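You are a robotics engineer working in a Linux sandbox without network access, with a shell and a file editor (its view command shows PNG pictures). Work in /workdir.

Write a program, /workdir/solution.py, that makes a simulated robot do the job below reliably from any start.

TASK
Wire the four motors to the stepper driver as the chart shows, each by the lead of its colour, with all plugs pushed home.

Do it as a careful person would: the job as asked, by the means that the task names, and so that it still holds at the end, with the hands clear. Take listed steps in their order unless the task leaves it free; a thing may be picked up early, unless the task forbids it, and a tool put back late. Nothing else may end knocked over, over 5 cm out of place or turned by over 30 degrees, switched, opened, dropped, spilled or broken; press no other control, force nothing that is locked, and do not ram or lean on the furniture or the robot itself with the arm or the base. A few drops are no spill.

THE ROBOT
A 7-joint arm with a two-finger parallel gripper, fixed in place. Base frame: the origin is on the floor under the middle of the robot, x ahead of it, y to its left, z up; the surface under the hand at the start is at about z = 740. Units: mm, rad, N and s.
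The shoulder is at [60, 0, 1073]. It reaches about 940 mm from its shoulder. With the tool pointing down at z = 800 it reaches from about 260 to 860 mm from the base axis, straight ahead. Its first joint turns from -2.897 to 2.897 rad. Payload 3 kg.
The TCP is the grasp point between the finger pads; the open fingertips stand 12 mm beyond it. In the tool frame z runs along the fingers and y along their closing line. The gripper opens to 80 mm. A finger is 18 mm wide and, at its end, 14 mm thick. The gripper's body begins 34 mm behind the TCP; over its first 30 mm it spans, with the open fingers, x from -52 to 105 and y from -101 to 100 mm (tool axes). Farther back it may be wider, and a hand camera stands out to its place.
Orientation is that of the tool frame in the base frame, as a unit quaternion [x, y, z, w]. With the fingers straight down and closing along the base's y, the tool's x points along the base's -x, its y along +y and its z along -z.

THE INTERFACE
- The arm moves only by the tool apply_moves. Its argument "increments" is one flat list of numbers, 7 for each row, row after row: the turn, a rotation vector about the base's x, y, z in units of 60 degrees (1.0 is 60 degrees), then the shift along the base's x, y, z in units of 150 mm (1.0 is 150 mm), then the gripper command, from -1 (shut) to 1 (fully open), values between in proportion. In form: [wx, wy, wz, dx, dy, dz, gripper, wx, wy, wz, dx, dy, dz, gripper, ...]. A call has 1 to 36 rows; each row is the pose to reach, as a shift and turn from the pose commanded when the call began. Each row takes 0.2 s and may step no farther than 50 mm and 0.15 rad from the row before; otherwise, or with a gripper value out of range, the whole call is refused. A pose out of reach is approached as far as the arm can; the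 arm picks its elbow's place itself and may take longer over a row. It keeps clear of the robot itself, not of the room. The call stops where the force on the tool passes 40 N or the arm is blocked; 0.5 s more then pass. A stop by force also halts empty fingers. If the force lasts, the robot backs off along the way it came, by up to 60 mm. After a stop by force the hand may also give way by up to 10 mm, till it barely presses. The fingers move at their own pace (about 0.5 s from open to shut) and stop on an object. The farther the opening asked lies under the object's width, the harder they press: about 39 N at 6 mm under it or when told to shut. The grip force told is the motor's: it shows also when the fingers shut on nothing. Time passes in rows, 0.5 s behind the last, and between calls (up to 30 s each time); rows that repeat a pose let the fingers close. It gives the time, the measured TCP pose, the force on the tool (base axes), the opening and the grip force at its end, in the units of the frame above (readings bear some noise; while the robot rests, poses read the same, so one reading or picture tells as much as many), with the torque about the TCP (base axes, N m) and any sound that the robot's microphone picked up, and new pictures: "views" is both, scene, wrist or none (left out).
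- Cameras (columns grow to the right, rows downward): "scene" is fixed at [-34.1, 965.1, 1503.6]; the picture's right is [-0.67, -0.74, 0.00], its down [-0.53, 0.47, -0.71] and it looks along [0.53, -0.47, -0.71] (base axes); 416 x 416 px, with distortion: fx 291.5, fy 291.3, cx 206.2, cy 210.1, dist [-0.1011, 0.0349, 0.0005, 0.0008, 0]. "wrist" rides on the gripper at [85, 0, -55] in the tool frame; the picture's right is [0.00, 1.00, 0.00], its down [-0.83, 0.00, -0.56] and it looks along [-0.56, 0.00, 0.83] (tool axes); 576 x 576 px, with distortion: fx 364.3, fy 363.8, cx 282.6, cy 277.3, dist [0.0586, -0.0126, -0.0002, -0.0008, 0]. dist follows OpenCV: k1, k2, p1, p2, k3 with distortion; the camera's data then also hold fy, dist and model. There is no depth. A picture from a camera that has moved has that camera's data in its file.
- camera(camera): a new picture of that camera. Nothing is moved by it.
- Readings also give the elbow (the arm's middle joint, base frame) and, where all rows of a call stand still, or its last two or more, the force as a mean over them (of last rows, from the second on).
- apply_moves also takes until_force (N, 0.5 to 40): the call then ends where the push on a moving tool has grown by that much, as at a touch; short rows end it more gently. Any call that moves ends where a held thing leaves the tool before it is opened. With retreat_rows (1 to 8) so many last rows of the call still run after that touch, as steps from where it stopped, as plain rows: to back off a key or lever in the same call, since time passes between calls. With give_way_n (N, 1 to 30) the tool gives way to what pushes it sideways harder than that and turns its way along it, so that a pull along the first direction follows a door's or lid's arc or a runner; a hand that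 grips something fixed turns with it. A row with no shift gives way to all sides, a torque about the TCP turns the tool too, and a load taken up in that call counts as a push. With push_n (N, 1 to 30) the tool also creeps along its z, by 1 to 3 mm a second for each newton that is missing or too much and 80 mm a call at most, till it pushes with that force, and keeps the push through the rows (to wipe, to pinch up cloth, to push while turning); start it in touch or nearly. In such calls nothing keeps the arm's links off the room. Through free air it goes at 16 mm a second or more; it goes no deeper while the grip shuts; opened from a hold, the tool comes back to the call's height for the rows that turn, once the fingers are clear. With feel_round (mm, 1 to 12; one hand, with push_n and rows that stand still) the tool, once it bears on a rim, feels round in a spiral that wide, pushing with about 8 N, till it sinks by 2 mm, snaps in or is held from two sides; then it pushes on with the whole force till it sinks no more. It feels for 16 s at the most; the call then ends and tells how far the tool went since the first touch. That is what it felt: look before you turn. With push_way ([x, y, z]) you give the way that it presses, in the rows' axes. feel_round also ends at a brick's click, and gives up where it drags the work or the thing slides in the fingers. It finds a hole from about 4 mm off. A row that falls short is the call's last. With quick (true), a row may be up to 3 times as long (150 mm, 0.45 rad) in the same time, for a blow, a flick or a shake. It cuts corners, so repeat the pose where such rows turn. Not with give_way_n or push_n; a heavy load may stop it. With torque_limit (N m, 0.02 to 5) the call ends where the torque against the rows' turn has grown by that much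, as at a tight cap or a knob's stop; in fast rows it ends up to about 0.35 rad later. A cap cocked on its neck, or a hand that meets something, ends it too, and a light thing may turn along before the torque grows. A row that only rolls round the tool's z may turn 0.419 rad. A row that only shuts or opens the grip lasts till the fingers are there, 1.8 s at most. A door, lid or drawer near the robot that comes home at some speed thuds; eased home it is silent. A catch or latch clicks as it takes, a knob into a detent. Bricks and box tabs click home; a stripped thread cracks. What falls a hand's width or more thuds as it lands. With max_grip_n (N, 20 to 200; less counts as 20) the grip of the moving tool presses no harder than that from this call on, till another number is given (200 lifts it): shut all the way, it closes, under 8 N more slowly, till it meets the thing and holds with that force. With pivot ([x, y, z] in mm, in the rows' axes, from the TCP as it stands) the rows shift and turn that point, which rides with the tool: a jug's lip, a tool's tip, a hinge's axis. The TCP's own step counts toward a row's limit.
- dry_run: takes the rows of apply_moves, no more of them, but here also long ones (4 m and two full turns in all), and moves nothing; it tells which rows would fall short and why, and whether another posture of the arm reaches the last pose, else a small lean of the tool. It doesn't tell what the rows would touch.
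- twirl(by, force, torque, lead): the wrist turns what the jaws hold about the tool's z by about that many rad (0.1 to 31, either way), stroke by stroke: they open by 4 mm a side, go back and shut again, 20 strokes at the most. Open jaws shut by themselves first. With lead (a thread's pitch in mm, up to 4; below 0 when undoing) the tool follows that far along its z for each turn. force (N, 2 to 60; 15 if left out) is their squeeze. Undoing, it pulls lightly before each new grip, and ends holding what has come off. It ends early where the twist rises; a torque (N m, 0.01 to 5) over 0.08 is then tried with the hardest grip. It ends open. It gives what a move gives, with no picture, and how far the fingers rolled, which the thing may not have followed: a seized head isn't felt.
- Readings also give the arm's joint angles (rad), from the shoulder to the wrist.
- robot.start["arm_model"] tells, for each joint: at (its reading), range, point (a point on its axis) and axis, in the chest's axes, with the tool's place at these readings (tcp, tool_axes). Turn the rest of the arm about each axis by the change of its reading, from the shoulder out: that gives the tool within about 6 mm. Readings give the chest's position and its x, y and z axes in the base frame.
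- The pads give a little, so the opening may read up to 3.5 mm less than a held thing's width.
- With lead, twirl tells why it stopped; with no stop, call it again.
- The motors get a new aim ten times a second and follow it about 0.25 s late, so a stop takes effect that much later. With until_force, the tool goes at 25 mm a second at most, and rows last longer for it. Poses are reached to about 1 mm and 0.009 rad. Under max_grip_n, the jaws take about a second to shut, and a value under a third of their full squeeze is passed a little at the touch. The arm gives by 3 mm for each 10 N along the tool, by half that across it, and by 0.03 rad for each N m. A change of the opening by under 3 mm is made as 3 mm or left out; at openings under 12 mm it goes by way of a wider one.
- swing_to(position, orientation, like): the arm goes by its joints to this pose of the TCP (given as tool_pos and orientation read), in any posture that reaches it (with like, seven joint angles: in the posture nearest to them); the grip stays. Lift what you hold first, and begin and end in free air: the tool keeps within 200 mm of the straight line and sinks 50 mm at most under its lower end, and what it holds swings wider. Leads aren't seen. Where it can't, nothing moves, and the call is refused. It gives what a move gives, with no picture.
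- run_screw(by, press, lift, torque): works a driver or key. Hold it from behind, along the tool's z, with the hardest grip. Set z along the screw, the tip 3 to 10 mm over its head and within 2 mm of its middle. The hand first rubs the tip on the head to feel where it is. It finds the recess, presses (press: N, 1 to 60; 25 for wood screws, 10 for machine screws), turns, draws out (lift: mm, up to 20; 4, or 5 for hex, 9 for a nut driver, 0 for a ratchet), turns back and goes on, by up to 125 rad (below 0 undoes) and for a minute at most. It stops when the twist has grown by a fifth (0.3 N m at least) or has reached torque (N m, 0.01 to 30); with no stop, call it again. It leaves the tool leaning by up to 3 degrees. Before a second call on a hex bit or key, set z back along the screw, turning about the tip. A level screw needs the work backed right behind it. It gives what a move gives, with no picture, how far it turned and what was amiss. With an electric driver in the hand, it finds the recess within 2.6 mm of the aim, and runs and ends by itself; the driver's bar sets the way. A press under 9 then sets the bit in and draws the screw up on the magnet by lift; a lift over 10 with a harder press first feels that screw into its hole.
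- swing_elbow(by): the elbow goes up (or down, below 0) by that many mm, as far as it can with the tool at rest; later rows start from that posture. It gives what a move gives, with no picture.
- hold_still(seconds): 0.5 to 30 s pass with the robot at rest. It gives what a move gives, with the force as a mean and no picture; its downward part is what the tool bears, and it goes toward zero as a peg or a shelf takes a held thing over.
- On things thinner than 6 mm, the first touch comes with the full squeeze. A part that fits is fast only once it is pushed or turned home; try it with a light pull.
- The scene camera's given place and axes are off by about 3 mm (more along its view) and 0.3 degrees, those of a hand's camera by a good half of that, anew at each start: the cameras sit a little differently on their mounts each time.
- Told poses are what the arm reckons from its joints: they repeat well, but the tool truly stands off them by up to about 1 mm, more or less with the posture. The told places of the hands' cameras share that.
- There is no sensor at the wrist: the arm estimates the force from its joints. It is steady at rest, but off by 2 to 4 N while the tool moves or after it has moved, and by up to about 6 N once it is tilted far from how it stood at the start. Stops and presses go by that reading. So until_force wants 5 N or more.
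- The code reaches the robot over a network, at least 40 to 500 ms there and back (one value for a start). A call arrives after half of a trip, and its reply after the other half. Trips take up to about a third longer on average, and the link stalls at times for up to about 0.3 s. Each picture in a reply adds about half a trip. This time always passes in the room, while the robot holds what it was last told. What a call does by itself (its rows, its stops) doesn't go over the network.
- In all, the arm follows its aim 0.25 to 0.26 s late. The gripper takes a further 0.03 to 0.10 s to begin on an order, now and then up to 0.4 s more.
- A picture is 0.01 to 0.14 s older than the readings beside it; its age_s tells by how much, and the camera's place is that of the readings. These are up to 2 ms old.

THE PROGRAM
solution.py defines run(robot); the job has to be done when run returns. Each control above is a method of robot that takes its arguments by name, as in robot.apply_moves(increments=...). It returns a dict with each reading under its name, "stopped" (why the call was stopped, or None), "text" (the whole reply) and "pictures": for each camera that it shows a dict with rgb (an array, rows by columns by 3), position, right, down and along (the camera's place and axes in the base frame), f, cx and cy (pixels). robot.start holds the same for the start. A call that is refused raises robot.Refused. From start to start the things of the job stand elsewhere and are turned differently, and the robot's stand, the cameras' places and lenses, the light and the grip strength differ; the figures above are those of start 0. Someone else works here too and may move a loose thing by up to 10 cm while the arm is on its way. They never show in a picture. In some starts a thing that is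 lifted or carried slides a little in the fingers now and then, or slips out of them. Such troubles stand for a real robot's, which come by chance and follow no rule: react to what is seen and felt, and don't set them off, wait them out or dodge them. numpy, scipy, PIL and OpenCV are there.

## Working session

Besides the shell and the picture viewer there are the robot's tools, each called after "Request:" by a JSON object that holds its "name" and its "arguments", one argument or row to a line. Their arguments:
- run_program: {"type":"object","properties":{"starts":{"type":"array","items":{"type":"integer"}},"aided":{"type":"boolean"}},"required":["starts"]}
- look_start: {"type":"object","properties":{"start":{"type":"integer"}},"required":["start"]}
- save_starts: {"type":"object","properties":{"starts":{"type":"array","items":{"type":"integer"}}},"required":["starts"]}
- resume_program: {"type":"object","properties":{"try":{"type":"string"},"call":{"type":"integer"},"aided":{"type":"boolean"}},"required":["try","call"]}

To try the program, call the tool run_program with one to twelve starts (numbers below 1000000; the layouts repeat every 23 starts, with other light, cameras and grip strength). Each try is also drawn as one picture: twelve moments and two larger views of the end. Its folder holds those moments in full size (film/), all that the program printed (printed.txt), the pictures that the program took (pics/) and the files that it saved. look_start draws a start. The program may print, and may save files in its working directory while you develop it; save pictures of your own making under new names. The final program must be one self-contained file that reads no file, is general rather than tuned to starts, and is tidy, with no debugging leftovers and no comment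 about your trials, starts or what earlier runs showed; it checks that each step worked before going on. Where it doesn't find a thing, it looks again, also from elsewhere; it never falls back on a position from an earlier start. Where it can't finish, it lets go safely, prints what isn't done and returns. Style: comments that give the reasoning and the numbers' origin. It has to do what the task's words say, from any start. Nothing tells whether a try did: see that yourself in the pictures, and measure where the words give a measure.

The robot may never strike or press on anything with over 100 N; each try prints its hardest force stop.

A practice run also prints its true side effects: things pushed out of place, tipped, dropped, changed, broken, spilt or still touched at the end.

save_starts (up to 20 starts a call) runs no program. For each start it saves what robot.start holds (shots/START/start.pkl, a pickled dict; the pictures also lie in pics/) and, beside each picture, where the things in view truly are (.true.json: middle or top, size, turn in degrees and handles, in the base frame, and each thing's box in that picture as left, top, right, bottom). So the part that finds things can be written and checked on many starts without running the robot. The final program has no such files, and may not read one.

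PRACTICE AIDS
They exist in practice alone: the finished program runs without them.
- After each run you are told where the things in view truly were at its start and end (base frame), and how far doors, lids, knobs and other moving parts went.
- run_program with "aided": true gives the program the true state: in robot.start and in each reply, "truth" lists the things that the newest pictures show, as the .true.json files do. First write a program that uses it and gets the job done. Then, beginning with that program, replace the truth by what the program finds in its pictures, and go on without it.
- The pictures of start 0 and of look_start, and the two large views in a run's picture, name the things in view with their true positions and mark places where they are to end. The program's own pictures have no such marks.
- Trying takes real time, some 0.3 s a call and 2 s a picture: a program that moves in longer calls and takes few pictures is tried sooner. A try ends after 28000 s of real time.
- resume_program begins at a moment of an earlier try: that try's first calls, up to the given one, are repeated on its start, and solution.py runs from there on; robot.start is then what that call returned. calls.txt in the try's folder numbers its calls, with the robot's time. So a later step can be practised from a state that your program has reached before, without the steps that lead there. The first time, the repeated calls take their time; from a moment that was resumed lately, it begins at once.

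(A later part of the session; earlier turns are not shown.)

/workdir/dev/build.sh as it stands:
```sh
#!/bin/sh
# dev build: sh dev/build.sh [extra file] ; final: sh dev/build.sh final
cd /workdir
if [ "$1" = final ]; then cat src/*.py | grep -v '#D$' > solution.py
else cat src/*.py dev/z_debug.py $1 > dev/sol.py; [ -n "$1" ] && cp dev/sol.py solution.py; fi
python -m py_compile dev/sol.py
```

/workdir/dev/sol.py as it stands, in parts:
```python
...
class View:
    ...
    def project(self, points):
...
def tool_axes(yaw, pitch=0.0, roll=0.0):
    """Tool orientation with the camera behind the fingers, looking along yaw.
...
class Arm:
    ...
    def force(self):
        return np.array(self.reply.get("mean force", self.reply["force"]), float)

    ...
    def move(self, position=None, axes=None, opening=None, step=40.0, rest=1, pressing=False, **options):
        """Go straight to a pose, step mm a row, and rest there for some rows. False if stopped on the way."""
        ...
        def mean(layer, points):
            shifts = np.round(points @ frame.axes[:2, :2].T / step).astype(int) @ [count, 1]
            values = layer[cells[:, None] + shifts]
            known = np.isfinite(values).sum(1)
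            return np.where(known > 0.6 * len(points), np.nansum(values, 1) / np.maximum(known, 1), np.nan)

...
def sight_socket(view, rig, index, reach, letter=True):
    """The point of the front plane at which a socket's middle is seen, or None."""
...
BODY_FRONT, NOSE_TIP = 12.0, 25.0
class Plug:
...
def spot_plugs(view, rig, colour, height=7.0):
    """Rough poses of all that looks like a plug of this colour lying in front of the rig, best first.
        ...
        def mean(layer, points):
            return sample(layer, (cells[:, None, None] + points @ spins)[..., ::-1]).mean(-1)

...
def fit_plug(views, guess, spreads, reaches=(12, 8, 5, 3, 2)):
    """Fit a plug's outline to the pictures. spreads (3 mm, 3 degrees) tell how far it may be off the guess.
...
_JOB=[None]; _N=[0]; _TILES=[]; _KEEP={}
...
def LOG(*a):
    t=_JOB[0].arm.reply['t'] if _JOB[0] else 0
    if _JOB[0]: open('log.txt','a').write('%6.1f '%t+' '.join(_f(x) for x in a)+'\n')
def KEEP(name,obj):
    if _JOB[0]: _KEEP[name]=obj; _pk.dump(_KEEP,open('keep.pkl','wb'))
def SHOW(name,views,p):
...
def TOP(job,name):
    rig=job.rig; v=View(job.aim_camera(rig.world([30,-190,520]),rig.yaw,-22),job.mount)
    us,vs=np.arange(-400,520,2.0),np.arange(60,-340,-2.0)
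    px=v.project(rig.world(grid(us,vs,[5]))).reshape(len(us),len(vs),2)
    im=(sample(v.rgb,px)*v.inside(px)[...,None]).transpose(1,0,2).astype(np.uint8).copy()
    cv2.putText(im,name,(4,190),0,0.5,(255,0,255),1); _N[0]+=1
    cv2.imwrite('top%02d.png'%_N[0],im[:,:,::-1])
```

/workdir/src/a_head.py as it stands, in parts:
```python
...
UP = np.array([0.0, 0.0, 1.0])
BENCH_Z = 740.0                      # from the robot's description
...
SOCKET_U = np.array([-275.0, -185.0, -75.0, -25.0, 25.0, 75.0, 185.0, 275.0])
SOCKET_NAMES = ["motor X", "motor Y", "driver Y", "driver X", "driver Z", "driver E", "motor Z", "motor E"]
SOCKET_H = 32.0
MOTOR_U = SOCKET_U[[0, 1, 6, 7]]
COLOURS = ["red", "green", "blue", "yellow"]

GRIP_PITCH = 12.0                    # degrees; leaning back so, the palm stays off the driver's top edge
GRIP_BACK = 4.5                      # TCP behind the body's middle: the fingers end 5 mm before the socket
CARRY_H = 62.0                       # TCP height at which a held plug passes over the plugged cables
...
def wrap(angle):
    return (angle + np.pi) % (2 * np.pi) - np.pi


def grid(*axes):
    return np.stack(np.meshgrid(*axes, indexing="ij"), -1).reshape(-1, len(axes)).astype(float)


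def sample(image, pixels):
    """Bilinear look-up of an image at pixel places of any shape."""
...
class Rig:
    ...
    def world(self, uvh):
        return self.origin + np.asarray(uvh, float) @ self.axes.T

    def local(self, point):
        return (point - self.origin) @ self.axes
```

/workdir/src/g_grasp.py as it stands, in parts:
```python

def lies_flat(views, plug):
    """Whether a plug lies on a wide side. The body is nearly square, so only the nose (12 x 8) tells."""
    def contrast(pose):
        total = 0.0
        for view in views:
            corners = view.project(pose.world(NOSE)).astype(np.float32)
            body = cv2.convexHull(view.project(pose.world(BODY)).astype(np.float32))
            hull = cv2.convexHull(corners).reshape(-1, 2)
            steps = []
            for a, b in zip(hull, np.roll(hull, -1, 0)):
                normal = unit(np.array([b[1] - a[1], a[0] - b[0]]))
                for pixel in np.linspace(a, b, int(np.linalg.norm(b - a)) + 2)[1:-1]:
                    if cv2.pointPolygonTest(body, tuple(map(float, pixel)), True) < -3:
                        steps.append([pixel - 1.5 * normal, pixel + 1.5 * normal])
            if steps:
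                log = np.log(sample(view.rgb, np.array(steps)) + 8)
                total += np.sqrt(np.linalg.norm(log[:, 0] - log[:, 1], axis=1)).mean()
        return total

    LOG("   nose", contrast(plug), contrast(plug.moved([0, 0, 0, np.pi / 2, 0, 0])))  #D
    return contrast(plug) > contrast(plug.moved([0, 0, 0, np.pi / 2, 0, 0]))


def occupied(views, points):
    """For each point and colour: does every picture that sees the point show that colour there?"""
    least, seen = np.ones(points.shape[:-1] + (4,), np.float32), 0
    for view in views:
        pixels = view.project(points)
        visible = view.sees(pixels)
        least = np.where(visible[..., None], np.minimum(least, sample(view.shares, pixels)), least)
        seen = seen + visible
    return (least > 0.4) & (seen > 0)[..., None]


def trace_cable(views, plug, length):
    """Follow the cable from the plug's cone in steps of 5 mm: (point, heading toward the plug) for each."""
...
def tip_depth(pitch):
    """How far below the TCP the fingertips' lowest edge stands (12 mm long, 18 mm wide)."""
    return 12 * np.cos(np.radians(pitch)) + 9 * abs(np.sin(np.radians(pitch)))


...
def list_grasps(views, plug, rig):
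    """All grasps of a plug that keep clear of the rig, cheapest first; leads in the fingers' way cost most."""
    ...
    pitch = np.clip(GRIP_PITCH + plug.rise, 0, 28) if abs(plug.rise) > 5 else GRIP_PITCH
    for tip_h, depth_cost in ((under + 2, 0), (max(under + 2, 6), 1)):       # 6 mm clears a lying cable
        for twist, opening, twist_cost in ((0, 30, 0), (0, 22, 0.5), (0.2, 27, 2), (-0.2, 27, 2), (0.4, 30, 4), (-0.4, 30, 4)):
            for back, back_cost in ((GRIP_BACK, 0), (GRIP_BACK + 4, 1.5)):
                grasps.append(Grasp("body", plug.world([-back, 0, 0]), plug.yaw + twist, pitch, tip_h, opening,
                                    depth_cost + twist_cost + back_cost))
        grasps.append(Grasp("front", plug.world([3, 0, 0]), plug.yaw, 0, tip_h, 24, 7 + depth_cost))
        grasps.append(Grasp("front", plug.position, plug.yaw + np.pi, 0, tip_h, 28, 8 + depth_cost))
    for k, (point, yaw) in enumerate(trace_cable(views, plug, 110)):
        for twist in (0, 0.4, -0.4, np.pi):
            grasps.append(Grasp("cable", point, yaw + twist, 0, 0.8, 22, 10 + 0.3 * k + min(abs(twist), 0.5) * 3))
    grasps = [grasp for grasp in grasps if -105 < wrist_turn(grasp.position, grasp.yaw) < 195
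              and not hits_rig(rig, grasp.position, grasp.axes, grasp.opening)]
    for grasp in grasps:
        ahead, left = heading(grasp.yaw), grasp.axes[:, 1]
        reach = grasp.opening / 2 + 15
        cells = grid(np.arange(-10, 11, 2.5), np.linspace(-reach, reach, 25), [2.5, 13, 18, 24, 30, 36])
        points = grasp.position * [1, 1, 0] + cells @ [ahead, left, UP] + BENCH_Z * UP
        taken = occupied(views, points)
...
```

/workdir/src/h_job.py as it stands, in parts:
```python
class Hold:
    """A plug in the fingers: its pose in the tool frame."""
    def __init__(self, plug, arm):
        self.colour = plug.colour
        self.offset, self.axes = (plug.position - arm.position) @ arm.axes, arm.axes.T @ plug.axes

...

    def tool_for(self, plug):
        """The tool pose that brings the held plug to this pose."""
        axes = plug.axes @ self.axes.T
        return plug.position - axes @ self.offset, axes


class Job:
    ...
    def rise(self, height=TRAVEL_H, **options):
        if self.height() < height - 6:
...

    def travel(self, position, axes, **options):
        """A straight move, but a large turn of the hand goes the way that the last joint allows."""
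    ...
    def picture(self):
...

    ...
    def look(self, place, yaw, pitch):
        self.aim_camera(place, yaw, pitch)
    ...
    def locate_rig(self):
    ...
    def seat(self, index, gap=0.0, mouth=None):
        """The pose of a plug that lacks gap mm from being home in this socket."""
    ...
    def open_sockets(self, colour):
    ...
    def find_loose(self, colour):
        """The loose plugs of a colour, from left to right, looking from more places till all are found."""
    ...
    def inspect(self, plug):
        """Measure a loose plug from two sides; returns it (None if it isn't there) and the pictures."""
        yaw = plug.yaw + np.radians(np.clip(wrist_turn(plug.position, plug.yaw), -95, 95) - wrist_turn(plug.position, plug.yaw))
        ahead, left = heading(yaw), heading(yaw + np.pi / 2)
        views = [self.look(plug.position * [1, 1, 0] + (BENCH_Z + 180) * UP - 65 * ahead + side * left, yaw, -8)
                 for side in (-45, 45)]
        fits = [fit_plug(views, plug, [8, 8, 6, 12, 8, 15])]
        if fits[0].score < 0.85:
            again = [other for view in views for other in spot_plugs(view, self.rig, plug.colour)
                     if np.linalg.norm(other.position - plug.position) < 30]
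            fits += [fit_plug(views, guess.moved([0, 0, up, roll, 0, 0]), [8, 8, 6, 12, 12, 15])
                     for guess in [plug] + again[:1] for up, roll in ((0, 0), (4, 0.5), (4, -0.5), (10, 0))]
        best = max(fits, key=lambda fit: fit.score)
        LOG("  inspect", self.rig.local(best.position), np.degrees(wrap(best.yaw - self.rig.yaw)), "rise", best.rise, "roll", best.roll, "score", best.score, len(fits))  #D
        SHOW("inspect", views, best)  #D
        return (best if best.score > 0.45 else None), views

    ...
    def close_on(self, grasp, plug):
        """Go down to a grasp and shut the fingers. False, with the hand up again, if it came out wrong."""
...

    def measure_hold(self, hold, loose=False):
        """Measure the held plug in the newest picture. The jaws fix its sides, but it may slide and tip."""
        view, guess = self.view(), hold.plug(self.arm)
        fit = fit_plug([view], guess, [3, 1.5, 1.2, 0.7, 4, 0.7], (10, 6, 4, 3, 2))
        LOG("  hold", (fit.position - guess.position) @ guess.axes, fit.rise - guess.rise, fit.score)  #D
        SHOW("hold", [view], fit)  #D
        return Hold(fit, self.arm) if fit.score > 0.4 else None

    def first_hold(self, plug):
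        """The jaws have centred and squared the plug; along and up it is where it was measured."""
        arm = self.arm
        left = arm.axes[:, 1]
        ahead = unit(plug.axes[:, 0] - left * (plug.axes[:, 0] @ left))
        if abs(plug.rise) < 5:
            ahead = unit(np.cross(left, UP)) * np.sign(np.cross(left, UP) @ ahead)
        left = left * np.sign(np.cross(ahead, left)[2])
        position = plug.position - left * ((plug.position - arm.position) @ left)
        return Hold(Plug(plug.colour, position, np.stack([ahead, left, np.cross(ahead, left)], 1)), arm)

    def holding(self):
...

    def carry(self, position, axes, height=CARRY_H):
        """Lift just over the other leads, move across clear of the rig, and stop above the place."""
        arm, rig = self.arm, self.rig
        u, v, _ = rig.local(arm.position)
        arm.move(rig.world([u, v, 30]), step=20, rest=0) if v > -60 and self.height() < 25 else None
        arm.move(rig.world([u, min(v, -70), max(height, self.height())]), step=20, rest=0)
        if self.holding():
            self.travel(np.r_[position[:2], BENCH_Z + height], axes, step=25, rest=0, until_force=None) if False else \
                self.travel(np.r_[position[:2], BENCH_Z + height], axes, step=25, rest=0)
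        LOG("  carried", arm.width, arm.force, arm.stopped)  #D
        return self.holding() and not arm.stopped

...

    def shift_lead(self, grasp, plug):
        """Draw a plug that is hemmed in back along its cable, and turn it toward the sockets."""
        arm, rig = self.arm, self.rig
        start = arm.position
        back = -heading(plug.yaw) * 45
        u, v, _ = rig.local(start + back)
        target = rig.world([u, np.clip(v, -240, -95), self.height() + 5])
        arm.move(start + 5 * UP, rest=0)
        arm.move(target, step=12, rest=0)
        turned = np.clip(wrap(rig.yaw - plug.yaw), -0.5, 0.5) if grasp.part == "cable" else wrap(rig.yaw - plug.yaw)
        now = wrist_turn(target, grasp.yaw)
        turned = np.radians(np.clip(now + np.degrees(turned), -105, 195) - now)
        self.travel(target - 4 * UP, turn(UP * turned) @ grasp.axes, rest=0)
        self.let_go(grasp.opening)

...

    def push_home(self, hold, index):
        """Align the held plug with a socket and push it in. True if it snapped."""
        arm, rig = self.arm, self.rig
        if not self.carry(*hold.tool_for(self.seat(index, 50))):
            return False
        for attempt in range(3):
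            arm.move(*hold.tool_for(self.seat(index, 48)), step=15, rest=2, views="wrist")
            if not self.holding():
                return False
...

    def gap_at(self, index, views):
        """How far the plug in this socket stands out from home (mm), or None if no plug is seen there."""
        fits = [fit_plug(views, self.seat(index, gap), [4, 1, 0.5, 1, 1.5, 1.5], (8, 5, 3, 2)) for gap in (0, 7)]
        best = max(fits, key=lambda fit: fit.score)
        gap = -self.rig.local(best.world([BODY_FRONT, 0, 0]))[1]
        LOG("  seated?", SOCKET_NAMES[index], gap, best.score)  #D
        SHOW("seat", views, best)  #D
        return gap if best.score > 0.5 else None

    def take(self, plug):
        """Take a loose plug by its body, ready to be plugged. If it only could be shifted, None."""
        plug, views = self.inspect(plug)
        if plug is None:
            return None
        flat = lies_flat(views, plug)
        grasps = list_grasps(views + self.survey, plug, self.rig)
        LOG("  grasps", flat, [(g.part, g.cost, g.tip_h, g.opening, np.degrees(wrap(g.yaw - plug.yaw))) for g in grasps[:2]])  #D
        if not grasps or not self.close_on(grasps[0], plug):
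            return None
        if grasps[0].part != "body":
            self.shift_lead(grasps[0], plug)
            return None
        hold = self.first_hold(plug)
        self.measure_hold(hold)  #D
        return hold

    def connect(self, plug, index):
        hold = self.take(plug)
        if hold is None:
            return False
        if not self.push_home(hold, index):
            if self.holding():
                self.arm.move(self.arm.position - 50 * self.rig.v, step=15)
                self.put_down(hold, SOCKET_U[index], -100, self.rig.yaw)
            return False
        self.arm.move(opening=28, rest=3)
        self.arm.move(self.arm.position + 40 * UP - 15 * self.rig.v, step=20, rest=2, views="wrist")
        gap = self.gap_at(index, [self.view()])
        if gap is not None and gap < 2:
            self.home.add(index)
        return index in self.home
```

View /workdir/dev/a.png

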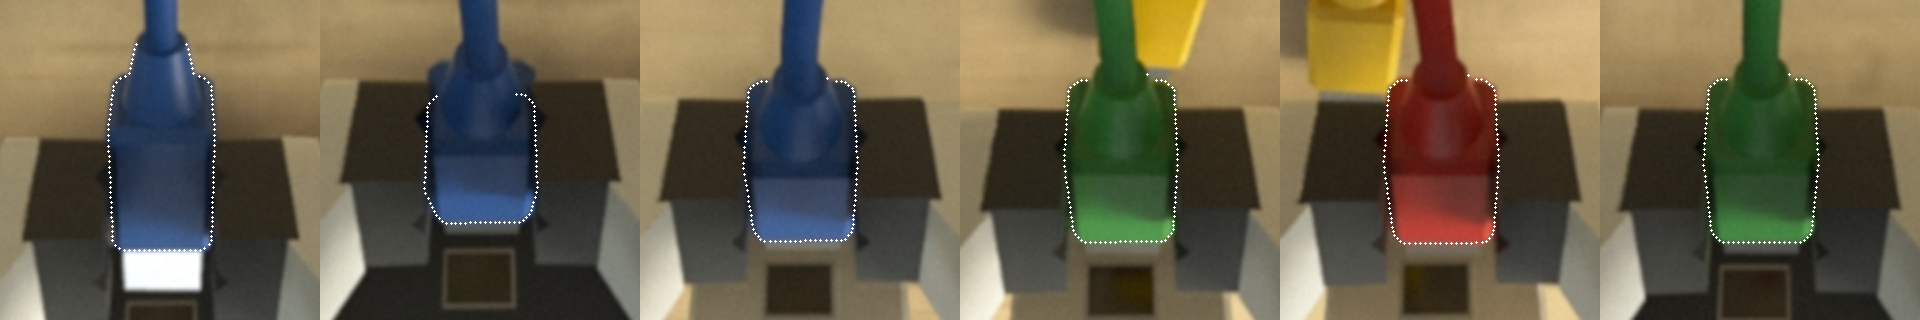

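```bash
cd /workdir; python - <<'E'
p='src/g_grasp.py'; s=open(p).read()
a=s.index('def lies_flat'); b=s.index('def occupied')
s=s[:a]+'''def lies_flat(views, plug):
    """Whether a plug lies on a wide side. The body is nearly square, so the top of the nose (12 x 8) tells."""
    def edges(half_width, top):
        strengths = []
        for view in views:
            for side in (-1, 1):
                best = 0.0
                for slack in (-0.4, 0, 0.4):
                    across = [side * half_width + slack - 0.6, side * half_width + slack + 0.6]
                    points = grid(np.arange(16, 22.1, 0.5), across, [top]).reshape(-1, 2, 3)
                    log = np.log(sample(view.rgb, view.project(plug.world(points))) + 8).mean(0)
                    best = max(best, np.linalg.norm(log[0] - log[1]))
                strengths.append(best)
        LOG("   nose", half_width, strengths)  #D
        return np.log(np.array(strengths) + 0.03).mean()

    return edges(6, 4) - edges(4, 6)


'''+s[b:]
s=s.replace("trace_cable(views, plug, 110)","trace_cable(views, plug, 160)").replace("10 + 0.3 * k +","10 + 0.2 * k +")
s+='''
def under_loop(sockets, places):
    """Whether places (u, v) lie in or within a finger's reach (35 mm) of the loop that a wired lead will form."""
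    left, right = SOCKET_U[sockets]
    half = (right - left) / 2
    depth = 22 + np.sqrt((CABLE_LENGTH / 2) ** 2 - half ** 2)
    return (np.abs(places[..., 0] - left - half) / (half + 35)) ** 2.5 + (np.abs(places[..., 1]) / (depth + 30)) ** 2.5 < 1

'''
open(p,'w').write(s)

p='src/a_head.py'; s=open(p).read()
s=s.replace('''COLOURS = ["red", "green", "blue", "yellow"]
''','''COLOURS = ["red", "green", "blue", "yellow"]
CABLE_LENGTH = 410.0                 # between a lead's two plugs
''')
open(p,'w').write(s)

p='src/h_job.py'; s=open(p).read()
a=s.index('    def measure_hold'); b=s.index('    def first_hold')
s=s[:a]+'''    def measure_hold(self, hold):
        """Measure the held plug in the newest picture. The jaws fix its sides, but it may slide and tip."""
        view, guess = self.view(), hold.plug(self.arm)
        fit = fit_plug([view], guess, [3, 1.5, 1.2, 0.7, 2.5, 0.7], (10, 6, 4, 3, 2))
        LOG("  hold", (fit.position - guess.position) @ guess.axes, fit.rise - guess.rise, fit.score)  #D
        SHOW("hold", [view], fit)  #D
        return Hold(fit, self.arm)

'''+s[b:]
s=s.replace('''        self.colour = plug.colour
        self.offset,''','''        self.colour, self.score = plug.colour, plug.score
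        self.offset,''')
s=s.replace('''    def tool_for(self, plug):''','''    def slid_since(self, earlier):
        along, _, up = (self.offset - earlier.offset) @ earlier.axes
        return abs(along) > 2.5 or abs(up) > 1.5 or self.score < earlier.score - 0.18

    def tool_for(self, plug):''')
a=s.index('    def carry'); b=s.index('    def shift_lead')
s=s[:a]+'''    def carry(self, position, axes):
        """Lift just over the other leads, move across clear of the rig, and stop above the place."""
        arm, rig = self.arm, self.rig
        u, v, h = rig.local(arm.position)
        if v > -70:
            arm.move(rig.world([u, v - 5, max(h, 22)]), step=20, rest=0)
        arm.move(rig.world([u, min(v, -70), CARRY_H]), step=20, rest=0)
        if self.holding():
            self.travel(np.r_[position[:2], BENCH_Z + CARRY_H], axes, step=25, rest=0)
        LOG("  carried", arm.width, arm.force, arm.stopped)  #D
        return self.holding() and not arm.stopped

    def let_go(self, opening=28):
        self.arm.move(opening=opening, rest=3)
        self.rise()

    def put_down(self, hold, u, v):
        """Lay the held plug on the bench, pointing at the rig."""
        axes = tool_axes(self.rig.yaw, GRIP_PITCH)
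        position = self.rig.world([u, v - GRIP_BACK, 1.5 + tip_depth(GRIP_PITCH)])
        if self.carry(position, axes):
            self.arm.move(position + 20 * UP, step=20, rest=0)
            self.arm.move(position, step=10, until_force=7)
        self.let_go()
        self.last_seen[hold.colour] = u

    def roll_over(self, hold, sense):
        """A plug on its narrow side is rolled past its edge and let down onto a wide one."""
        arm = self.arm
        u, v, _ = self.rig.local(arm.position)
        position = self.rig.world([u, np.clip(v, -170, -110), 64])
        if self.carry(position, tool_axes(self.rig.yaw, GRIP_PITCH)):
            arm.move(position, tool_axes(self.rig.yaw, GRIP_PITCH, 55 * sense))
        self.let_go(40)

'''+s[b:]
a=s.index('    def push_home'); b=s.index('    def gap_at')
s=s[:a]+'''    def push_home(self, hold, index, wary):
        """Align the held plug with a socket and push it in. True if it snapped.

        If wary, a plug that has slid in the fingers isn't tried: it is better laid down and taken anew.
        """
        arm, rig = self.arm, self.rig
        if not self.carry(*hold.tool_for(self.seat(index, 50))):
            return False
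        arm.move(*hold.tool_for(self.seat(index, 48)), step=15, rest=2, views="wrist")
        if not self.holding():
            return False
        hold, earlier = self.measure_hold(hold), hold
        if wary and hold.slid_since(earlier):
            LOG("  SLID")  #D
            return False
        mouth = sight_socket(self.view(), rig, index, 4, SOCKET_NAMES[index].startswith("driver"))
        LOG("  mouth", None if mouth is None else rig.local(mouth) - [SOCKET_U[index], 0, SOCKET_H])  #D

        def advance(gap, **options):
            return arm.move(*hold.tool_for(self.seat(index, gap, mouth)), **options)

        def gap():
            return -rig.local(hold.plug(arm).world([BODY_FRONT, 0, 0]))[1]

        advance(17, step=12)
        advance(7.5, step=2.5, until_force=12, pressing=True)
        LOG("  enter", arm.stopped, gap(), arm.force @ rig.axes, rig.local(hold.plug(arm).world([NOSE_TIP, 0, 0])) - [SOCKET_U[index], 0, SOCKET_H])  #D
        if gap() < 10.5:
            for depth in (-5, -9):
                advance(depth, step=2, rest=2, until_force=30, pressing=True)
                LOG("  push", depth, gap(), arm.force @ rig.axes, arm.heard, arm.stopped)  #D
                if "snap" in arm.heard:
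                    arm.move(arm.position, arm.axes)
                    return True
                if arm.stopped:
                    break
        return False

'''+s[b:]
a=s.index('    def take(')
s=s[:a]+'''    def take(self, plug):
        """Take a loose plug by its body, ready to be plugged. If it only could be shifted, None."""
        plug, views = self.inspect(plug)
        if plug is None:
            return None
        self.flat = lies_flat(views, plug)
        grasps = list_grasps(views + self.survey, plug, self.rig)
        LOG("  grasps flat", self.flat, [(g.part, g.cost, g.tip_h, g.opening, np.degrees(wrap(g.yaw - plug.yaw))) for g in grasps[:2]])  #D
        if not grasps or grasps[0].cost > 20 or not self.close_on(grasps[0], plug):
            return None
        if grasps[0].part != "body":
            self.shift_lead(grasps[0], plug)
            return None
        return self.measure_hold(self.first_hold(plug))

    def connect(self, plug, index, wary=True):
        hold = self.take(plug)
        if hold is None:
            return False
        if not self.push_home(hold, index, wary):
            if self.holding():
                u, v, h = self.rig.local(self.arm.position)
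                self.arm.move(self.rig.world([u, min(v, -65), h]), step=15)
                self.put_down(hold, u, -100)
            return False
        self.arm.move(opening=28, rest=3)
        self.arm.move(self.arm.position + 40 * UP - 15 * self.rig.v, step=20, rest=2, views="wrist")
        gap = self.gap_at(index, [self.view()])
        if gap is not None and gap < 2:
            self.home.add(index)
        return index in self.home

    # The order of the work

    def sockets_of(self, colour):
        return [k for k in range(8) if self.chart[k] == colour]

    def parking_spots(self, plugs, before):
        """The nearest free places (u, v) for these plugs that the leads wired before them won't cover."""
        rig, colour = self.rig, plugs[0].colour
        middles = grid(np.arange(-320, 381, 10), np.arange(-170, -89, 10), [-25, 0, 25])
        sides = np.array([-1, 1] if len(plugs) == 2 else [0])
        spots = np.stack([middles[:, :1] + 31 * sides, middles[:, 1:2] - middles[:, 2:] * sides], -1)
        now = np.array([rig.local(plug.position)[:2] for plug in plugs])
        cost = np.linalg.norm(spots - now, axis=-1).sum(1)
        bad = (spots[..., 1] < -175) | (spots[..., 1] > -85)
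        for other in before:
            bad |= under_loop(self.sockets_of(other), spots)
        cost += 1000 * bad.sum(1)
        cells = spots[:, :, None] + grid(np.arange(-28, 29, 4), np.arange(-24, 25, 6))
        taken = occupied(self.survey, rig.world(np.concatenate([cells, np.full(cells.shape[:-1] + (1,), 3)], -1)))
        cost += 4 * np.delete(taken, colour, -1).sum((1, 2, 3))
        return spots[np.argmin(cost)]

    def make_room(self, colour, order):
        """Move the loose plugs aside on which this lead would come to lie. Drawn out from under it later,
        they would hook it and pull its plugs."""
        sockets = self.sockets_of(colour)
        later = [other for other in order[order.index(colour) + 1:] if self.open_sockets(other)]
        if not later:
            return
        view = self.look(self.rig.world([SOCKET_U[sockets].mean(), -170, 330]), self.rig.yaw, -22)
        for other in later:
            seen = [self.rig.local(plug.position)[:2] for plug in spot_plugs(view, self.rig, other) if plug.score > 0.7]
            if not seen or not under_loop(sockets, np.array(seen)).any():
                continue
            self.last_seen[other], spots = np.mean(seen, 0)[0], None
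            for _ in range(6):
                plugs = self.find_loose(other)
                now = np.array([self.rig.local(plug.position)[:2] for plug in plugs]).reshape(-1, 2)
                covered = under_loop(sockets, now)
                if not covered.any():
                    break
                if spots is None or len(spots) != len(plugs):
                    spots = self.parking_spots(plugs, order[:order.index(other)])
                    LOG("park", COLOURS[other], spots)  #D
                ways = spots - now
                turns = range(len(plugs))[::1 if ways[:, 0].sum() < 0 else -1]       # the leading plug first
                k = next(k for k in turns if covered[k] or abs(ways[k, 0]) > 35)
                hold = self.take(plugs[k])
                if hold is not None:
                    self.put_down(hold, *spots[k])

    def wire(self, colour):
        """Plug both ends of a lead."""
        for attempt in range(9):
            sockets = self.open_sockets(colour)
            if not sockets:
                return
            plugs = self.find_loose(colour)
            if not plugs:
                continue
            # The plug that leads on the way to the sockets goes first, so that the lead keeps its U. If the far
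            # socket is beyond the lead's length from the other plug, the near one is taken.
            if np.mean([self.rig.local(plug.position)[0] for plug in plugs]) < SOCKET_U[sockets].mean():
                plugs, sockets = plugs[::-1], sockets[::-1]
            if len(plugs) == 2 and np.linalg.norm(plugs[1].position - self.seat(sockets[0]).position) > CABLE_LENGTH + 70:
                sockets = sockets[::-1]
            self.connect(plugs[0], sockets[0], attempt < 6)

'''
s=s.replace("if fits[0].score < 0.85:","if fits[0].score < 0.7:")
open(p,'w').write(s)
E
cat > dev/r_park.py <<'E'

def experiment(job):
    arm,rig=job.arm,job.rig
    job.last_seen={0:-70,1:120,2:200,3:-230}
    # retention
    job.connect(job.find_loose(0)[1],3)
    p=job.seat(3); axes=tool_axes(rig.yaw,12); g=p.world([-4.5,0,8.5])
    arm.move(g+UP*40,axes,opening=28); arm.move(g,step=10); arm.move(opening=0,rest=3)
    LOG('ret0',arm.force@rig.axes)
    for k in range(1,13):
        arm.move(g-rig.v*k,step=2,rest=2,pressing=True); LOG('ret',k,(arm.position-g)@rig.v,arm.force@rig.axes,arm.heard)
    arm.move(g-rig.v*50,step=10); job.home.discard(3)
    job.put_down(Hold(p,arm),-25,-100)
    # rolling
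    for k in range(4):
        plugs=job.find_loose(1); pl=plugs[0]
        q,views=job.inspect(pl); KEEP('roll%d'%k,(job.picture(),))
        hold=job.take(pl)
        if hold is None: continue
        if k<3: job.roll_over(hold,1)
        else: job.put_down(hold,100,-110)
    TOP(job,'rolled')
def run(robot):
    job=Job(robot); _JOB[0]=job
    job.locate_rig()
    KEEP('cal',(job.rig.origin,job.rig.yaw,job.mount,job.wood))
    if np.linalg.norm(job.rig.origin[:2]-[498,526])<3: return experiment(job)
    TOP(job,'start')
    order=[job.chart[k] for k in (0,1,6,7)]
    job.last_seen={0:-70,1:60,2:200,3:-230}
    for colour in order:
        job.make_room(colour,order)
        if colour==0: TOP(job,'parked')
        job.wire(colour)
        TOP(job,COLOURS[colour])
    print('home',sorted(job.home),job.arm.reply['t'])
E
sh dev/build.sh dev/r_park.py
```

```text
(no output)
```

Request:
{"name": "run_program", "arguments": {
  "starts": [0,2,5,6,9,13,15,16,19,21,22,14]
}}

```text
start 0: the program ran to its end; ended at 460 s after 233 calls; force stops 0; side effects: none; picture: runs/010_start0/film.png
truly, at the start (base frame, mm): motor lead middle [409.0, 433.0, 744.0]; lead plug middle [438.0, 559.0, 747.0], turned -30.0 degrees; lead plug middle [499.0, 521.0, 747.0], turned -31.0 degrees; motor lead middle [478.0, 378.0, 744.0]; lead plug middle [553.0, 478.0, 747.0], turned -56.0 degrees; lead plug middle [600.0, 423.0, 747.0], turned -51.0 degrees; motor lead middle [603.0, 245.0, 743.0]; lead plug middle [640.0, 367.0, 747.0], turned -33.0 degrees; lead plug middle [700.0, 328.0, 747.0], turned -33.0 degrees; motor lead middle [167.0, 625.0, 743.0]; lead plug middle [277.0, 691.0, 747.0], turned -75.0 degrees; lead plug middle [295.0, 621.0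, 747.0], turned -75.0 degrees
truly, at the end (base frame, mm): motor lead middle [345.0, 586.0, 758.0]; lead plug middle [333.0, 750.0, 772.0], turned -45.0 degrees; lead plug middle [509.0, 573.0, 772.0], turned -45.0 degrees; motor lead middle [356.0, 557.0, 756.0]; lead plug middle [396.0, 686.0, 772.0], turned -45.0 degrees; lead plug middle [474.0, 609.0, 772.0], turned -45.0 degrees; motor lead middle [518.0, 399.0, 755.0]; lead plug middle [544.0, 538.0, 772.0], turned -45.0 degrees; lead plug middle [658.0, 425.0, 772.0], turned -45.0 degrees; motor lead middle [596.0, 361.0, 767.0]; lead plug middle [722.0, 361.0, 772.0], turned -45.0 degrees; lead plug middle [580.0, 502.0, 772.0], turned -44.0 degrees
home [0, 1, 2, 3, 4, 5, 6, 7] 460.0

start 2: the program ran to its end; ended at 398 s after 189 calls; force stops 0; side effects: none; picture: runs/010_start2/film.png
truly, at the start (base frame, mm): motor lead middle [380.0, 318.0, 745.0]; lead plug middle [382.0, 446.0, 747.0], turned -17.0 degrees; lead plug middle [450.0, 424.0, 747.0], turned -18.0 degrees; motor lead middle [385.0, 279.0, 744.0]; lead plug middle [479.0, 362.0, 747.0], turned -65.0 degrees; lead plug middle [513.0, 300.0, 747.0], turned -66.0 degrees; motor lead middle [376.0, 136.0, 740.0]; lead plug middle [444.0, 241.0, 747.0], turned -51.0 degrees; lead plug middle [488.0, 195.0, 747.0], turned -46.0 degrees; motor lead middle [157.0, 462.0, 743.0]; lead plug middle [201.0, 581.0, 747.0], turned -37.0 degrees; lead plug middle [259.0, 538.0, 747.0], turned -37.0 degrees
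truly, at the end (base frame, mm): motor lead middle [315.0, 476.0, 756.0]; lead plug middle [297.0, 644.0, 772.0], turned -45.0 degrees; lead plug middle [473.0, 467.0, 772.0], turned -48.0 degrees; motor lead middle [371.0, 338.0, 747.0]; lead plug middle [461.0, 433.0, 760.0], turned -78.0 degrees; lead plug middle [513.0, 300.0, 747.0], turned -83.0 degrees; motor lead middle [485.0, 291.0, 754.0]; lead plug middle [509.0, 432.0, 772.0], turned -45.0 degrees; lead plug middle [623.0, 319.0, 772.0], turned -45.0 degrees; motor lead middle [551.0, 259.0, 760.0]; lead plug middle [686.0, 255.0, 772.0], turned -45.0 degrees; lead plug middle [545.0, 396.0, 772.0], turned -45.0 degrees
home [0, 3, 4, 5, 6, 7] 398.4

start 5: the program ran to its end; ended at 358 s after 182 calls; force stops 0; side effects: none; picture: runs/010_start5/film.png
truly, at the start (base frame, mm): motor lead middle [353.0, 426.0, 743.0]; lead plug middle [423.0, 533.0, 747.0], turned -45.0 degrees; lead plug middle [469.0, 478.0, 747.0], turned -50.0 degrees; motor lead middle [426.0, 344.0, 743.0]; lead plug middle [503.0, 446.0, 747.0], turned -54.0 degrees; lead plug middle [546.0, 388.0, 747.0], turned -54.0 degrees; motor lead middle [453.0, 168.0, 743.0]; lead plug middle [539.0, 263.0, 747.0], turned -59.0 degrees; lead plug middle [577.0, 201.0, 747.0], turned -59.0 degrees; motor lead middle [246.0, 411.0, 744.0]; lead plug middle [265.0, 543.0, 747.0], turned -17.0 degrees; lead plug middle [304.0, 510.0, 747.0], turned -11.0 degrees
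truly, at the end (base frame, mm): motor lead middle [346.0, 516.0, 756.0]; lead plug middle [332.0, 679.0, 772.0], turned -45.0 degrees; lead plug middle [509.0, 503.0, 772.0], turned -45.0 degrees; motor lead middle [352.0, 490.0, 756.0]; lead plug middle [396.0, 616.0, 772.0], turned -45.0 degrees; lead plug middle [474.0, 538.0, 772.0], turned -45.0 degrees; motor lead middle [518.0, 328.0, 754.0]; lead plug middle [545.0, 467.0, 772.0], turned -45.0 degrees; lead plug middle [658.0, 354.0, 772.0], turned -45.0 degrees; motor lead middle [587.0, 294.0, 760.0]; lead plug middle [722.0, 290.0, 772.0], turned -45.0 degrees; lead plug middle [580.0, 432.0, 772.0], turned -45.0 degrees
home [0, 1, 2, 3, 4, 5, 6, 7] 357.5

start 6: the program ran to its end; ended at 389 s after 198 calls; force stops 0; side effects: none; picture: runs/010_start6/film.png
truly, at the start (base frame, mm): motor lead middle [458.0, 391.0, 745.0]; lead plug middle [492.0, 504.0, 747.0], turned -35.0 degrees; lead plug middle [556.0, 483.0, 747.0], turned -40.0 degrees; motor lead middle [461.0, 276.0, 743.0]; lead plug middle [509.0, 395.0, 747.0], turned -38.0 degrees; lead plug middle [565.0, 351.0, 747.0], turned -38.0 degrees; motor lead middle [586.0, 169.0, 743.0]; lead plug middle [639.0, 285.0, 747.0], turned -41.0 degrees; lead plug middle [694.0, 238.0, 747.0], turned -41.0 degrees; motor lead middle [368.0, 429.0, 743.0]; lead plug middle [374.0, 562.0, 747.0], turned -16.0 degrees; lead plug middle [428.0, 531.0, 747.0], turned -10.0 degrees
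truly, at the end (base frame, mm): motor lead middle [416.0, 516.0, 756.0]; lead plug middle [403.0, 679.0, 772.0], turned -45.0 degrees; lead plug middle [580.0, 503.0, 772.0], turned -45.0 degrees; motor lead middle [422.0, 491.0, 756.0]; lead plug middle [467.0, 616.0, 772.0], turned -45.0 degrees; lead plug middle [545.0, 538.0, 772.0], turned -45.0 degrees; motor lead middle [589.0, 328.0, 754.0]; lead plug middle [615.0, 467.0, 772.0], turned -45.0 degrees; lead plug middle [729.0, 354.0, 772.0], turned -45.0 degrees; motor lead middle [658.0, 294.0, 760.0]; lead plug middle [792.0, 290.0, 772.0], turned -45.0 degrees; lead plug middle [651.0, 432.0, 772.0], turned -45.0 degrees
home [0, 1, 2, 3, 4, 5, 6, 7] 388.9

start 9: the program ran to its end; ended at 353 s after 179 calls; force stops 0; side effects: none; picture: runs/010_start9/film.png
truly, at the start (base frame, mm): motor lead middle [363.0, 366.0, 743.0]; lead plug middle [404.0, 487.0, 747.0], turned -35.0 degrees; lead plug middle [463.0, 445.0, 747.0], turned -35.0 degrees; motor lead middle [479.0, 251.0, 743.0]; lead plug middle [522.0, 371.0, 747.0], turned -36.0 degrees; lead plug middle [580.0, 328.0, 747.0], turned -36.0 degrees; motor lead middle [564.0, 126.0, 743.0]; lead plug middle [567.0, 254.0, 747.0], turned -18.0 degrees; lead plug middle [636.0, 232.0, 747.0], turned -18.0 degrees; motor lead middle [203.0, 400.0, 742.0]; lead plug middle [235.0, 523.0, 747.0], turned -31.0 degrees; lead plug middle [297.0, 486.0, 747.0], turned -31.0 degrees
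truly, at the end (base frame, mm): motor lead middle [346.0, 516.0, 756.0]; lead plug middle [333.0, 679.0, 772.0], turned -45.0 degrees; lead plug middle [509.0, 502.0, 772.0], turned -45.0 degrees; motor lead middle [351.0, 490.0, 757.0]; lead plug middle [396.0, 616.0, 772.0], turned -45.0 degrees; lead plug middle [474.0, 538.0, 772.0], turned -45.0 degrees; motor lead middle [518.0, 328.0, 754.0]; lead plug middle [545.0, 467.0, 772.0], turned -45.0 degrees; lead plug middle [658.0, 354.0, 772.0], turned -45.0 degrees; motor lead middle [588.0, 294.0, 760.0]; lead plug middle [722.0, 290.0, 772.0], turned -45.0 degrees; lead plug middle [580.0, 432.0, 772.0], turned -45.0 degrees
home [0, 1, 2, 3, 4, 5, 6, 7] 353.2

start 13: the program ran to its end; ended at 365 s after 182 calls; force stops 0; side effects: none; picture: runs/010_start13/film.png
truly, at the start (base frame, mm): motor lead middle [298.0, 473.0, 743.0]; lead plug middle [375.0, 566.0, 747.0], turned -58.0 degrees; lead plug middle [425.0, 513.0, 747.0], turned -63.0 degrees; motor lead middle [337.0, 343.0, 743.0]; lead plug middle [375.0, 465.0, 747.0], turned -34.0 degrees; lead plug middle [435.0, 425.0, 747.0], turned -34.0 degrees; motor lead middle [388.0, 235.0, 743.0]; lead plug middle [460.0, 341.0, 747.0], turned -51.0 degrees; lead plug middle [505.0, 285.0, 747.0], turned -51.0 degrees; motor lead middle [236.0, 549.0, 743.0]; lead plug middle [313.0, 667.0, 747.0], turned -45.0 degrees; lead plug middle [329.0, 603.0, 747.0], turned -32.0 degrees
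truly, at the end (base frame, mm): motor lead middle [275.0, 586.0, 756.0]; lead plug middle [262.0, 750.0, 772.0], turned -45.0 degrees; lead plug middle [438.0, 573.0, 772.0], turned -45.0 degrees; motor lead middle [278.0, 564.0, 756.0]; lead plug middle [326.0, 686.0, 772.0], turned -45.0 degrees; lead plug middle [403.0, 609.0, 772.0], turned -45.0 degrees; motor lead middle [447.0, 399.0, 754.0]; lead plug middle [474.0, 538.0, 772.0], turned -45.0 degrees; lead plug middle [587.0, 425.0, 772.0], turned -46.0 degrees; motor lead middle [515.0, 364.0, 760.0]; lead plug middle [651.0, 361.0, 772.0], turned -46.0 degrees; lead plug middle [509.0, 502.0, 772.0], turned -44.0 degrees
home [0, 1, 2, 3, 4, 5, 6, 7] 365.0

start 15: the program ran to its end; ended at 423 s after 185 calls; force stops 0; side effects: none; picture: runs/010_start15/film.png
truly, at the start (base frame, mm): motor lead middle [400.0, 338.0, 743.0]; lead plug middle [465.0, 448.0, 747.0], turned -47.0 degrees; lead plug middle [514.0, 396.0, 747.0], turned -47.0 degrees; motor lead middle [525.0, 215.0, 744.0]; lead plug middle [546.0, 338.0, 747.0], turned -25.0 degrees; lead plug middle [602.0, 317.0, 747.0], turned -24.0 degrees; motor lead middle [586.0, 207.0, 744.0]; lead plug middle [715.0, 251.0, 747.0], turned -82.0 degrees; lead plug middle [701.0, 173.0, 747.0], turned -86.0 degrees; motor lead middle [285.0, 417.0, 743.0]; lead plug middle [322.0, 539.0, 747.0], turned -33.0 degrees; lead plug middle [383.0, 499.0, 747.0], turned -33.0 degrees
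truly, at the end (base frame, mm): motor lead middle [381.0, 481.0, 755.0]; lead plug middle [368.0, 644.0, 772.0], turned -45.0 degrees; lead plug middle [545.0, 467.0, 772.0], turned -45.0 degrees; motor lead middle [393.0, 450.0, 755.0]; lead plug middle [431.0, 580.0, 772.0], turned -45.0 degrees; lead plug middle [509.0, 503.0, 772.0], turned -45.0 degrees; motor lead middle [478.0, 356.0, 745.0]; lead plug middle [597.0, 315.0, 747.0], turned -125.0 degrees; lead plug middle [561.0, 258.0, 747.0], turned -124.0 degrees; motor lead middle [602.0, 259.0, 772.0]; lead plug middle [757.0, 255.0, 772.0], turned -45.0 degrees; lead plug middle [616.0, 396.0, 772.0], turned -45.0 degrees
home [0, 1, 2, 3, 5, 7] 423.2

start 16: the program ran to its end; ended at 498 s after 232 calls; force stops 0; side effects: none; picture: runs/010_start16/film.png
truly, at the start (base frame, mm): motor lead middle [376.0, 296.0, 743.0]; lead plug middle [435.0, 409.0, 747.0], turned -44.0 degrees; lead plug middle [487.0, 359.0, 747.0], turned -44.0 degrees; motor lead middle [470.0, 163.0, 743.0]; lead plug middle [476.0, 291.0, 747.0], turned -19.0 degrees; lead plug middle [544.0, 267.0, 747.0], turned -19.0 degrees; motor lead middle [534.0, 130.0, 745.0]; lead plug middle [609.0, 218.0, 747.0], turned -64.0 degrees; lead plug middle [659.0, 182.0, 747.0], turned -57.0 degrees; motor lead middle [228.0, 525.0, 743.0]; lead plug middle [341.0, 584.0, 747.0], turned -79.0 degrees; lead plug middle [355.0, 513.0, 747.0], turned -79.0 degrees
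truly, at the end (base frame, mm): motor lead middle [348.0, 443.0, 756.0]; lead plug middle [333.0, 609.0, 772.0], turned -45.0 degrees; lead plug middle [509.0, 432.0, 772.0], turned -45.0 degrees; motor lead middle [378.0, 404.0, 757.0]; lead plug middle [396.0, 545.0, 772.0], turned -45.0 degrees; lead plug middle [474.0, 467.0, 772.0], turned -45.0 degrees; motor lead middle [518.0, 257.0, 756.0]; lead plug middle [545.0, 397.0, 772.0], turned -45.0 degrees; lead plug middle [658.0, 283.0, 772.0], turned -45.0 degrees; motor lead middle [388.0, 358.0, 752.0]; lead plug middle [262.0, 511.0, 747.0], turned 19.0 degrees; lead plug middle [580.0, 361.0, 772.0], turned -45.0 degrees
home [0, 1, 2, 3, 4, 5, 6] 498.1

start 19: the program ran to its end; ended at 449 s after 192 calls; force stops 0; side effects: none; picture: runs/010_start19/film.png
truly, at the start (base frame, mm): motor lead middle [381.0, 419.0, 743.0]; lead plug middle [463.0, 517.0, 747.0], turned -56.0 degrees; lead plug middle [503.0, 457.0, 747.0], turned -56.0 degrees; motor lead middle [544.0, 247.0, 743.0]; lead plug middle [555.0, 373.0, 747.0], turned -23.0 degrees; lead plug middle [622.0, 349.0, 747.0], turned -23.0 degrees; motor lead middle [540.0, 168.0, 745.0]; lead plug middle [632.0, 253.0, 747.0], turned -63.0 degrees; lead plug middle [667.0, 192.0, 747.0], turned -67.0 degrees; motor lead middle [207.0, 498.0, 743.0]; lead plug middle [234.0, 623.0, 747.0], turned -28.0 degrees; lead plug middle [297.0, 589.0, 747.0], turned -28.0 degrees
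truly, at the end (base frame, mm): motor lead middle [369.0, 485.0, 749.0]; lead plug middle [367.0, 649.0, 747.0], turned -19.0 degrees; lead plug middle [509.0, 503.0, 772.0], turned -45.0 degrees; motor lead middle [351.0, 490.0, 757.0]; lead plug middle [396.0, 616.0, 772.0], turned -45.0 degrees; lead plug middle [474.0, 538.0, 772.0], turned -45.0 degrees; motor lead middle [518.0, 328.0, 755.0]; lead plug middle [545.0, 467.0, 772.0], turned -45.0 degrees; lead plug middle [658.0, 354.0, 772.0], turned -46.0 degrees; motor lead middle [588.0, 294.0, 761.0]; lead plug middle [722.0, 290.0, 772.0], turned -45.0 degrees; lead plug middle [580.0, 432.0, 772.0], turned -45.0 degrees
home [0, 1, 2, 3, 4, 5, 6, 7] 448.4

start 21: the program ran to its end; ended at 460 s after 217 calls; force stops 0; side effects: none; picture: runs/010_start21/film.png
truly, at the start (base frame, mm): motor lead middle [435.0, 397.0, 743.0]; lead plug middle [455.0, 522.0, 747.0], turned -22.0 degrees; lead plug middle [520.0, 493.0, 747.0], turned -29.0 degrees; motor lead middle [532.0, 329.0, 743.0]; lead plug middle [610.0, 429.0, 747.0], turned -55.0 degrees; lead plug middle [652.0, 372.0, 747.0], turned -53.0 degrees; motor lead middle [602.0, 244.0, 743.0]; lead plug middle [686.0, 339.0, 747.0], turned -58.0 degrees; lead plug middle [725.0, 278.0, 747.0], turned -58.0 degrees; motor lead middle [231.0, 567.0, 743.0]; lead plug middle [317.0, 661.0, 747.0], turned -59.0 degrees; lead plug middle [354.0, 600.0, 747.0], turned -59.0 degrees
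truly, at the end (base frame, mm): motor lead middle [354.0, 550.0, 749.0]; lead plug middle [368.0, 714.0, 772.0], turned -43.0 degrees; lead plug middle [520.0, 473.0, 747.0], turned -103.0 degrees; motor lead middle [384.0, 528.0, 756.0]; lead plug middle [431.0, 651.0, 772.0], turned -45.0 degrees; lead plug middle [509.0, 573.0, 772.0], turned -45.0 degrees; motor lead middle [553.0, 363.0, 755.0]; lead plug middle [580.0, 502.0, 772.0], turned -45.0 degrees; lead plug middle [693.0, 389.0, 772.0], turned -45.0 degrees; motor lead middle [625.0, 329.0, 761.0]; lead plug middle [757.0, 326.0, 772.0], turned -45.0 degrees; lead plug middle [616.0, 467.0, 772.0], turned -45.0 degrees
home [0, 1, 2, 3, 4, 5, 6, 7] 460.0

start 22: the program ran to its end; ended at 385 s after 202 calls; force stops 0; side effects: none; picture: runs/010_start22/film.png
truly, at the start (base frame, mm): motor lead middle [396.0, 464.0, 743.0]; lead plug middle [476.0, 571.0, 747.0], turned -66.0 degrees; lead plug middle [506.0, 505.0, 747.0], turned -66.0 degrees; motor lead middle [585.0, 279.0, 744.0]; lead plug middle [632.0, 397.0, 747.0], turned -41.0 degrees; lead plug middle [686.0, 350.0, 747.0], turned -41.0 degrees; motor lead middle [521.0, 225.0, 743.0]; lead plug middle [628.0, 295.0, 747.0], turned -73.0 degrees; lead plug middle [649.0, 226.0, 747.0], turned -73.0 degrees; motor lead middle [281.0, 436.0, 743.0]; lead plug middle [311.0, 560.0, 747.0], turned -30.0 degrees; lead plug middle [374.0, 523.0, 747.0], turned -30.0 degrees
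truly, at the end (base frame, mm): motor lead middle [425.0, 510.0, 756.0]; lead plug middle [404.0, 679.0, 772.0], turned -45.0 degrees; lead plug middle [580.0, 502.0, 772.0], turned -45.0 degrees; motor lead middle [430.0, 486.0, 756.0]; lead plug middle [467.0, 616.0, 772.0], turned -45.0 degrees; lead plug middle [545.0, 538.0, 772.0], turned -45.0 degrees; motor lead middle [589.0, 328.0, 754.0]; lead plug middle [616.0, 467.0, 772.0], turned -45.0 degrees; lead plug middle [729.0, 354.0, 772.0], turned -46.0 degrees; motor lead middle [658.0, 294.0, 760.0]; lead plug middle [792.0, 290.0, 772.0], turned -46.0 degrees; lead plug middle [651.0, 431.0, 772.0], turned -45.0 degrees
home [0, 1, 2, 3, 4, 5, 6, 7] 384.7

start 14: the program ran to its end; ended at 192 s after 105 calls; force stops 0; side effects: none; picture: runs/010_start14/film.png
truly, at the start (base frame, mm): motor lead middle [268.0, 445.0, 743.0]; lead plug middle [375.0, 514.0, 747.0], turned -74.0 degrees; lead plug middle [395.0, 445.0, 747.0], turned -74.0 degrees; motor lead middle [443.0, 331.0, 743.0]; lead plug middle [536.0, 418.0, 747.0], turned -63.0 degrees; lead plug middle [569.0, 354.0, 747.0], turned -63.0 degrees; motor lead middle [590.0, 220.0, 743.0]; lead plug middle [670.0, 320.0, 747.0], turned -55.0 degrees; lead plug middle [711.0, 261.0, 747.0], turned -55.0 degrees; motor lead middle [205.0, 593.0, 743.0]; lead plug middle [302.0, 675.0, 747.0], turned -66.0 degrees; lead plug middle [332.0, 610.0, 747.0], turned -66.0 degrees
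truly, at the end (base frame, mm): motor lead middle [306.0, 431.0, 743.0]; lead plug middle [382.0, 547.0, 747.0], turned -44.0 degrees; lead plug middle [413.0, 475.0, 747.0], turned -44.0 degrees; motor lead middle [447.0, 278.0, 743.0]; lead plug middle [494.0, 381.0, 747.0], turned -47.0 degrees; lead plug middle [565.0, 354.0, 747.0], turned -49.0 degrees; motor lead middle [590.0, 220.0, 743.0]; lead plug middle [670.0, 320.0, 747.0], turned -55.0 degrees; lead plug middle [711.0, 261.0, 747.0], turned -55.0 degrees; motor lead middle [205.0, 593.0, 743.0]; lead plug middle [302.0, 675.0, 747.0], turned -66.0 degrees; lead plug middle [332.0, 610.0, 747.0], turned -66.0 degrees
```

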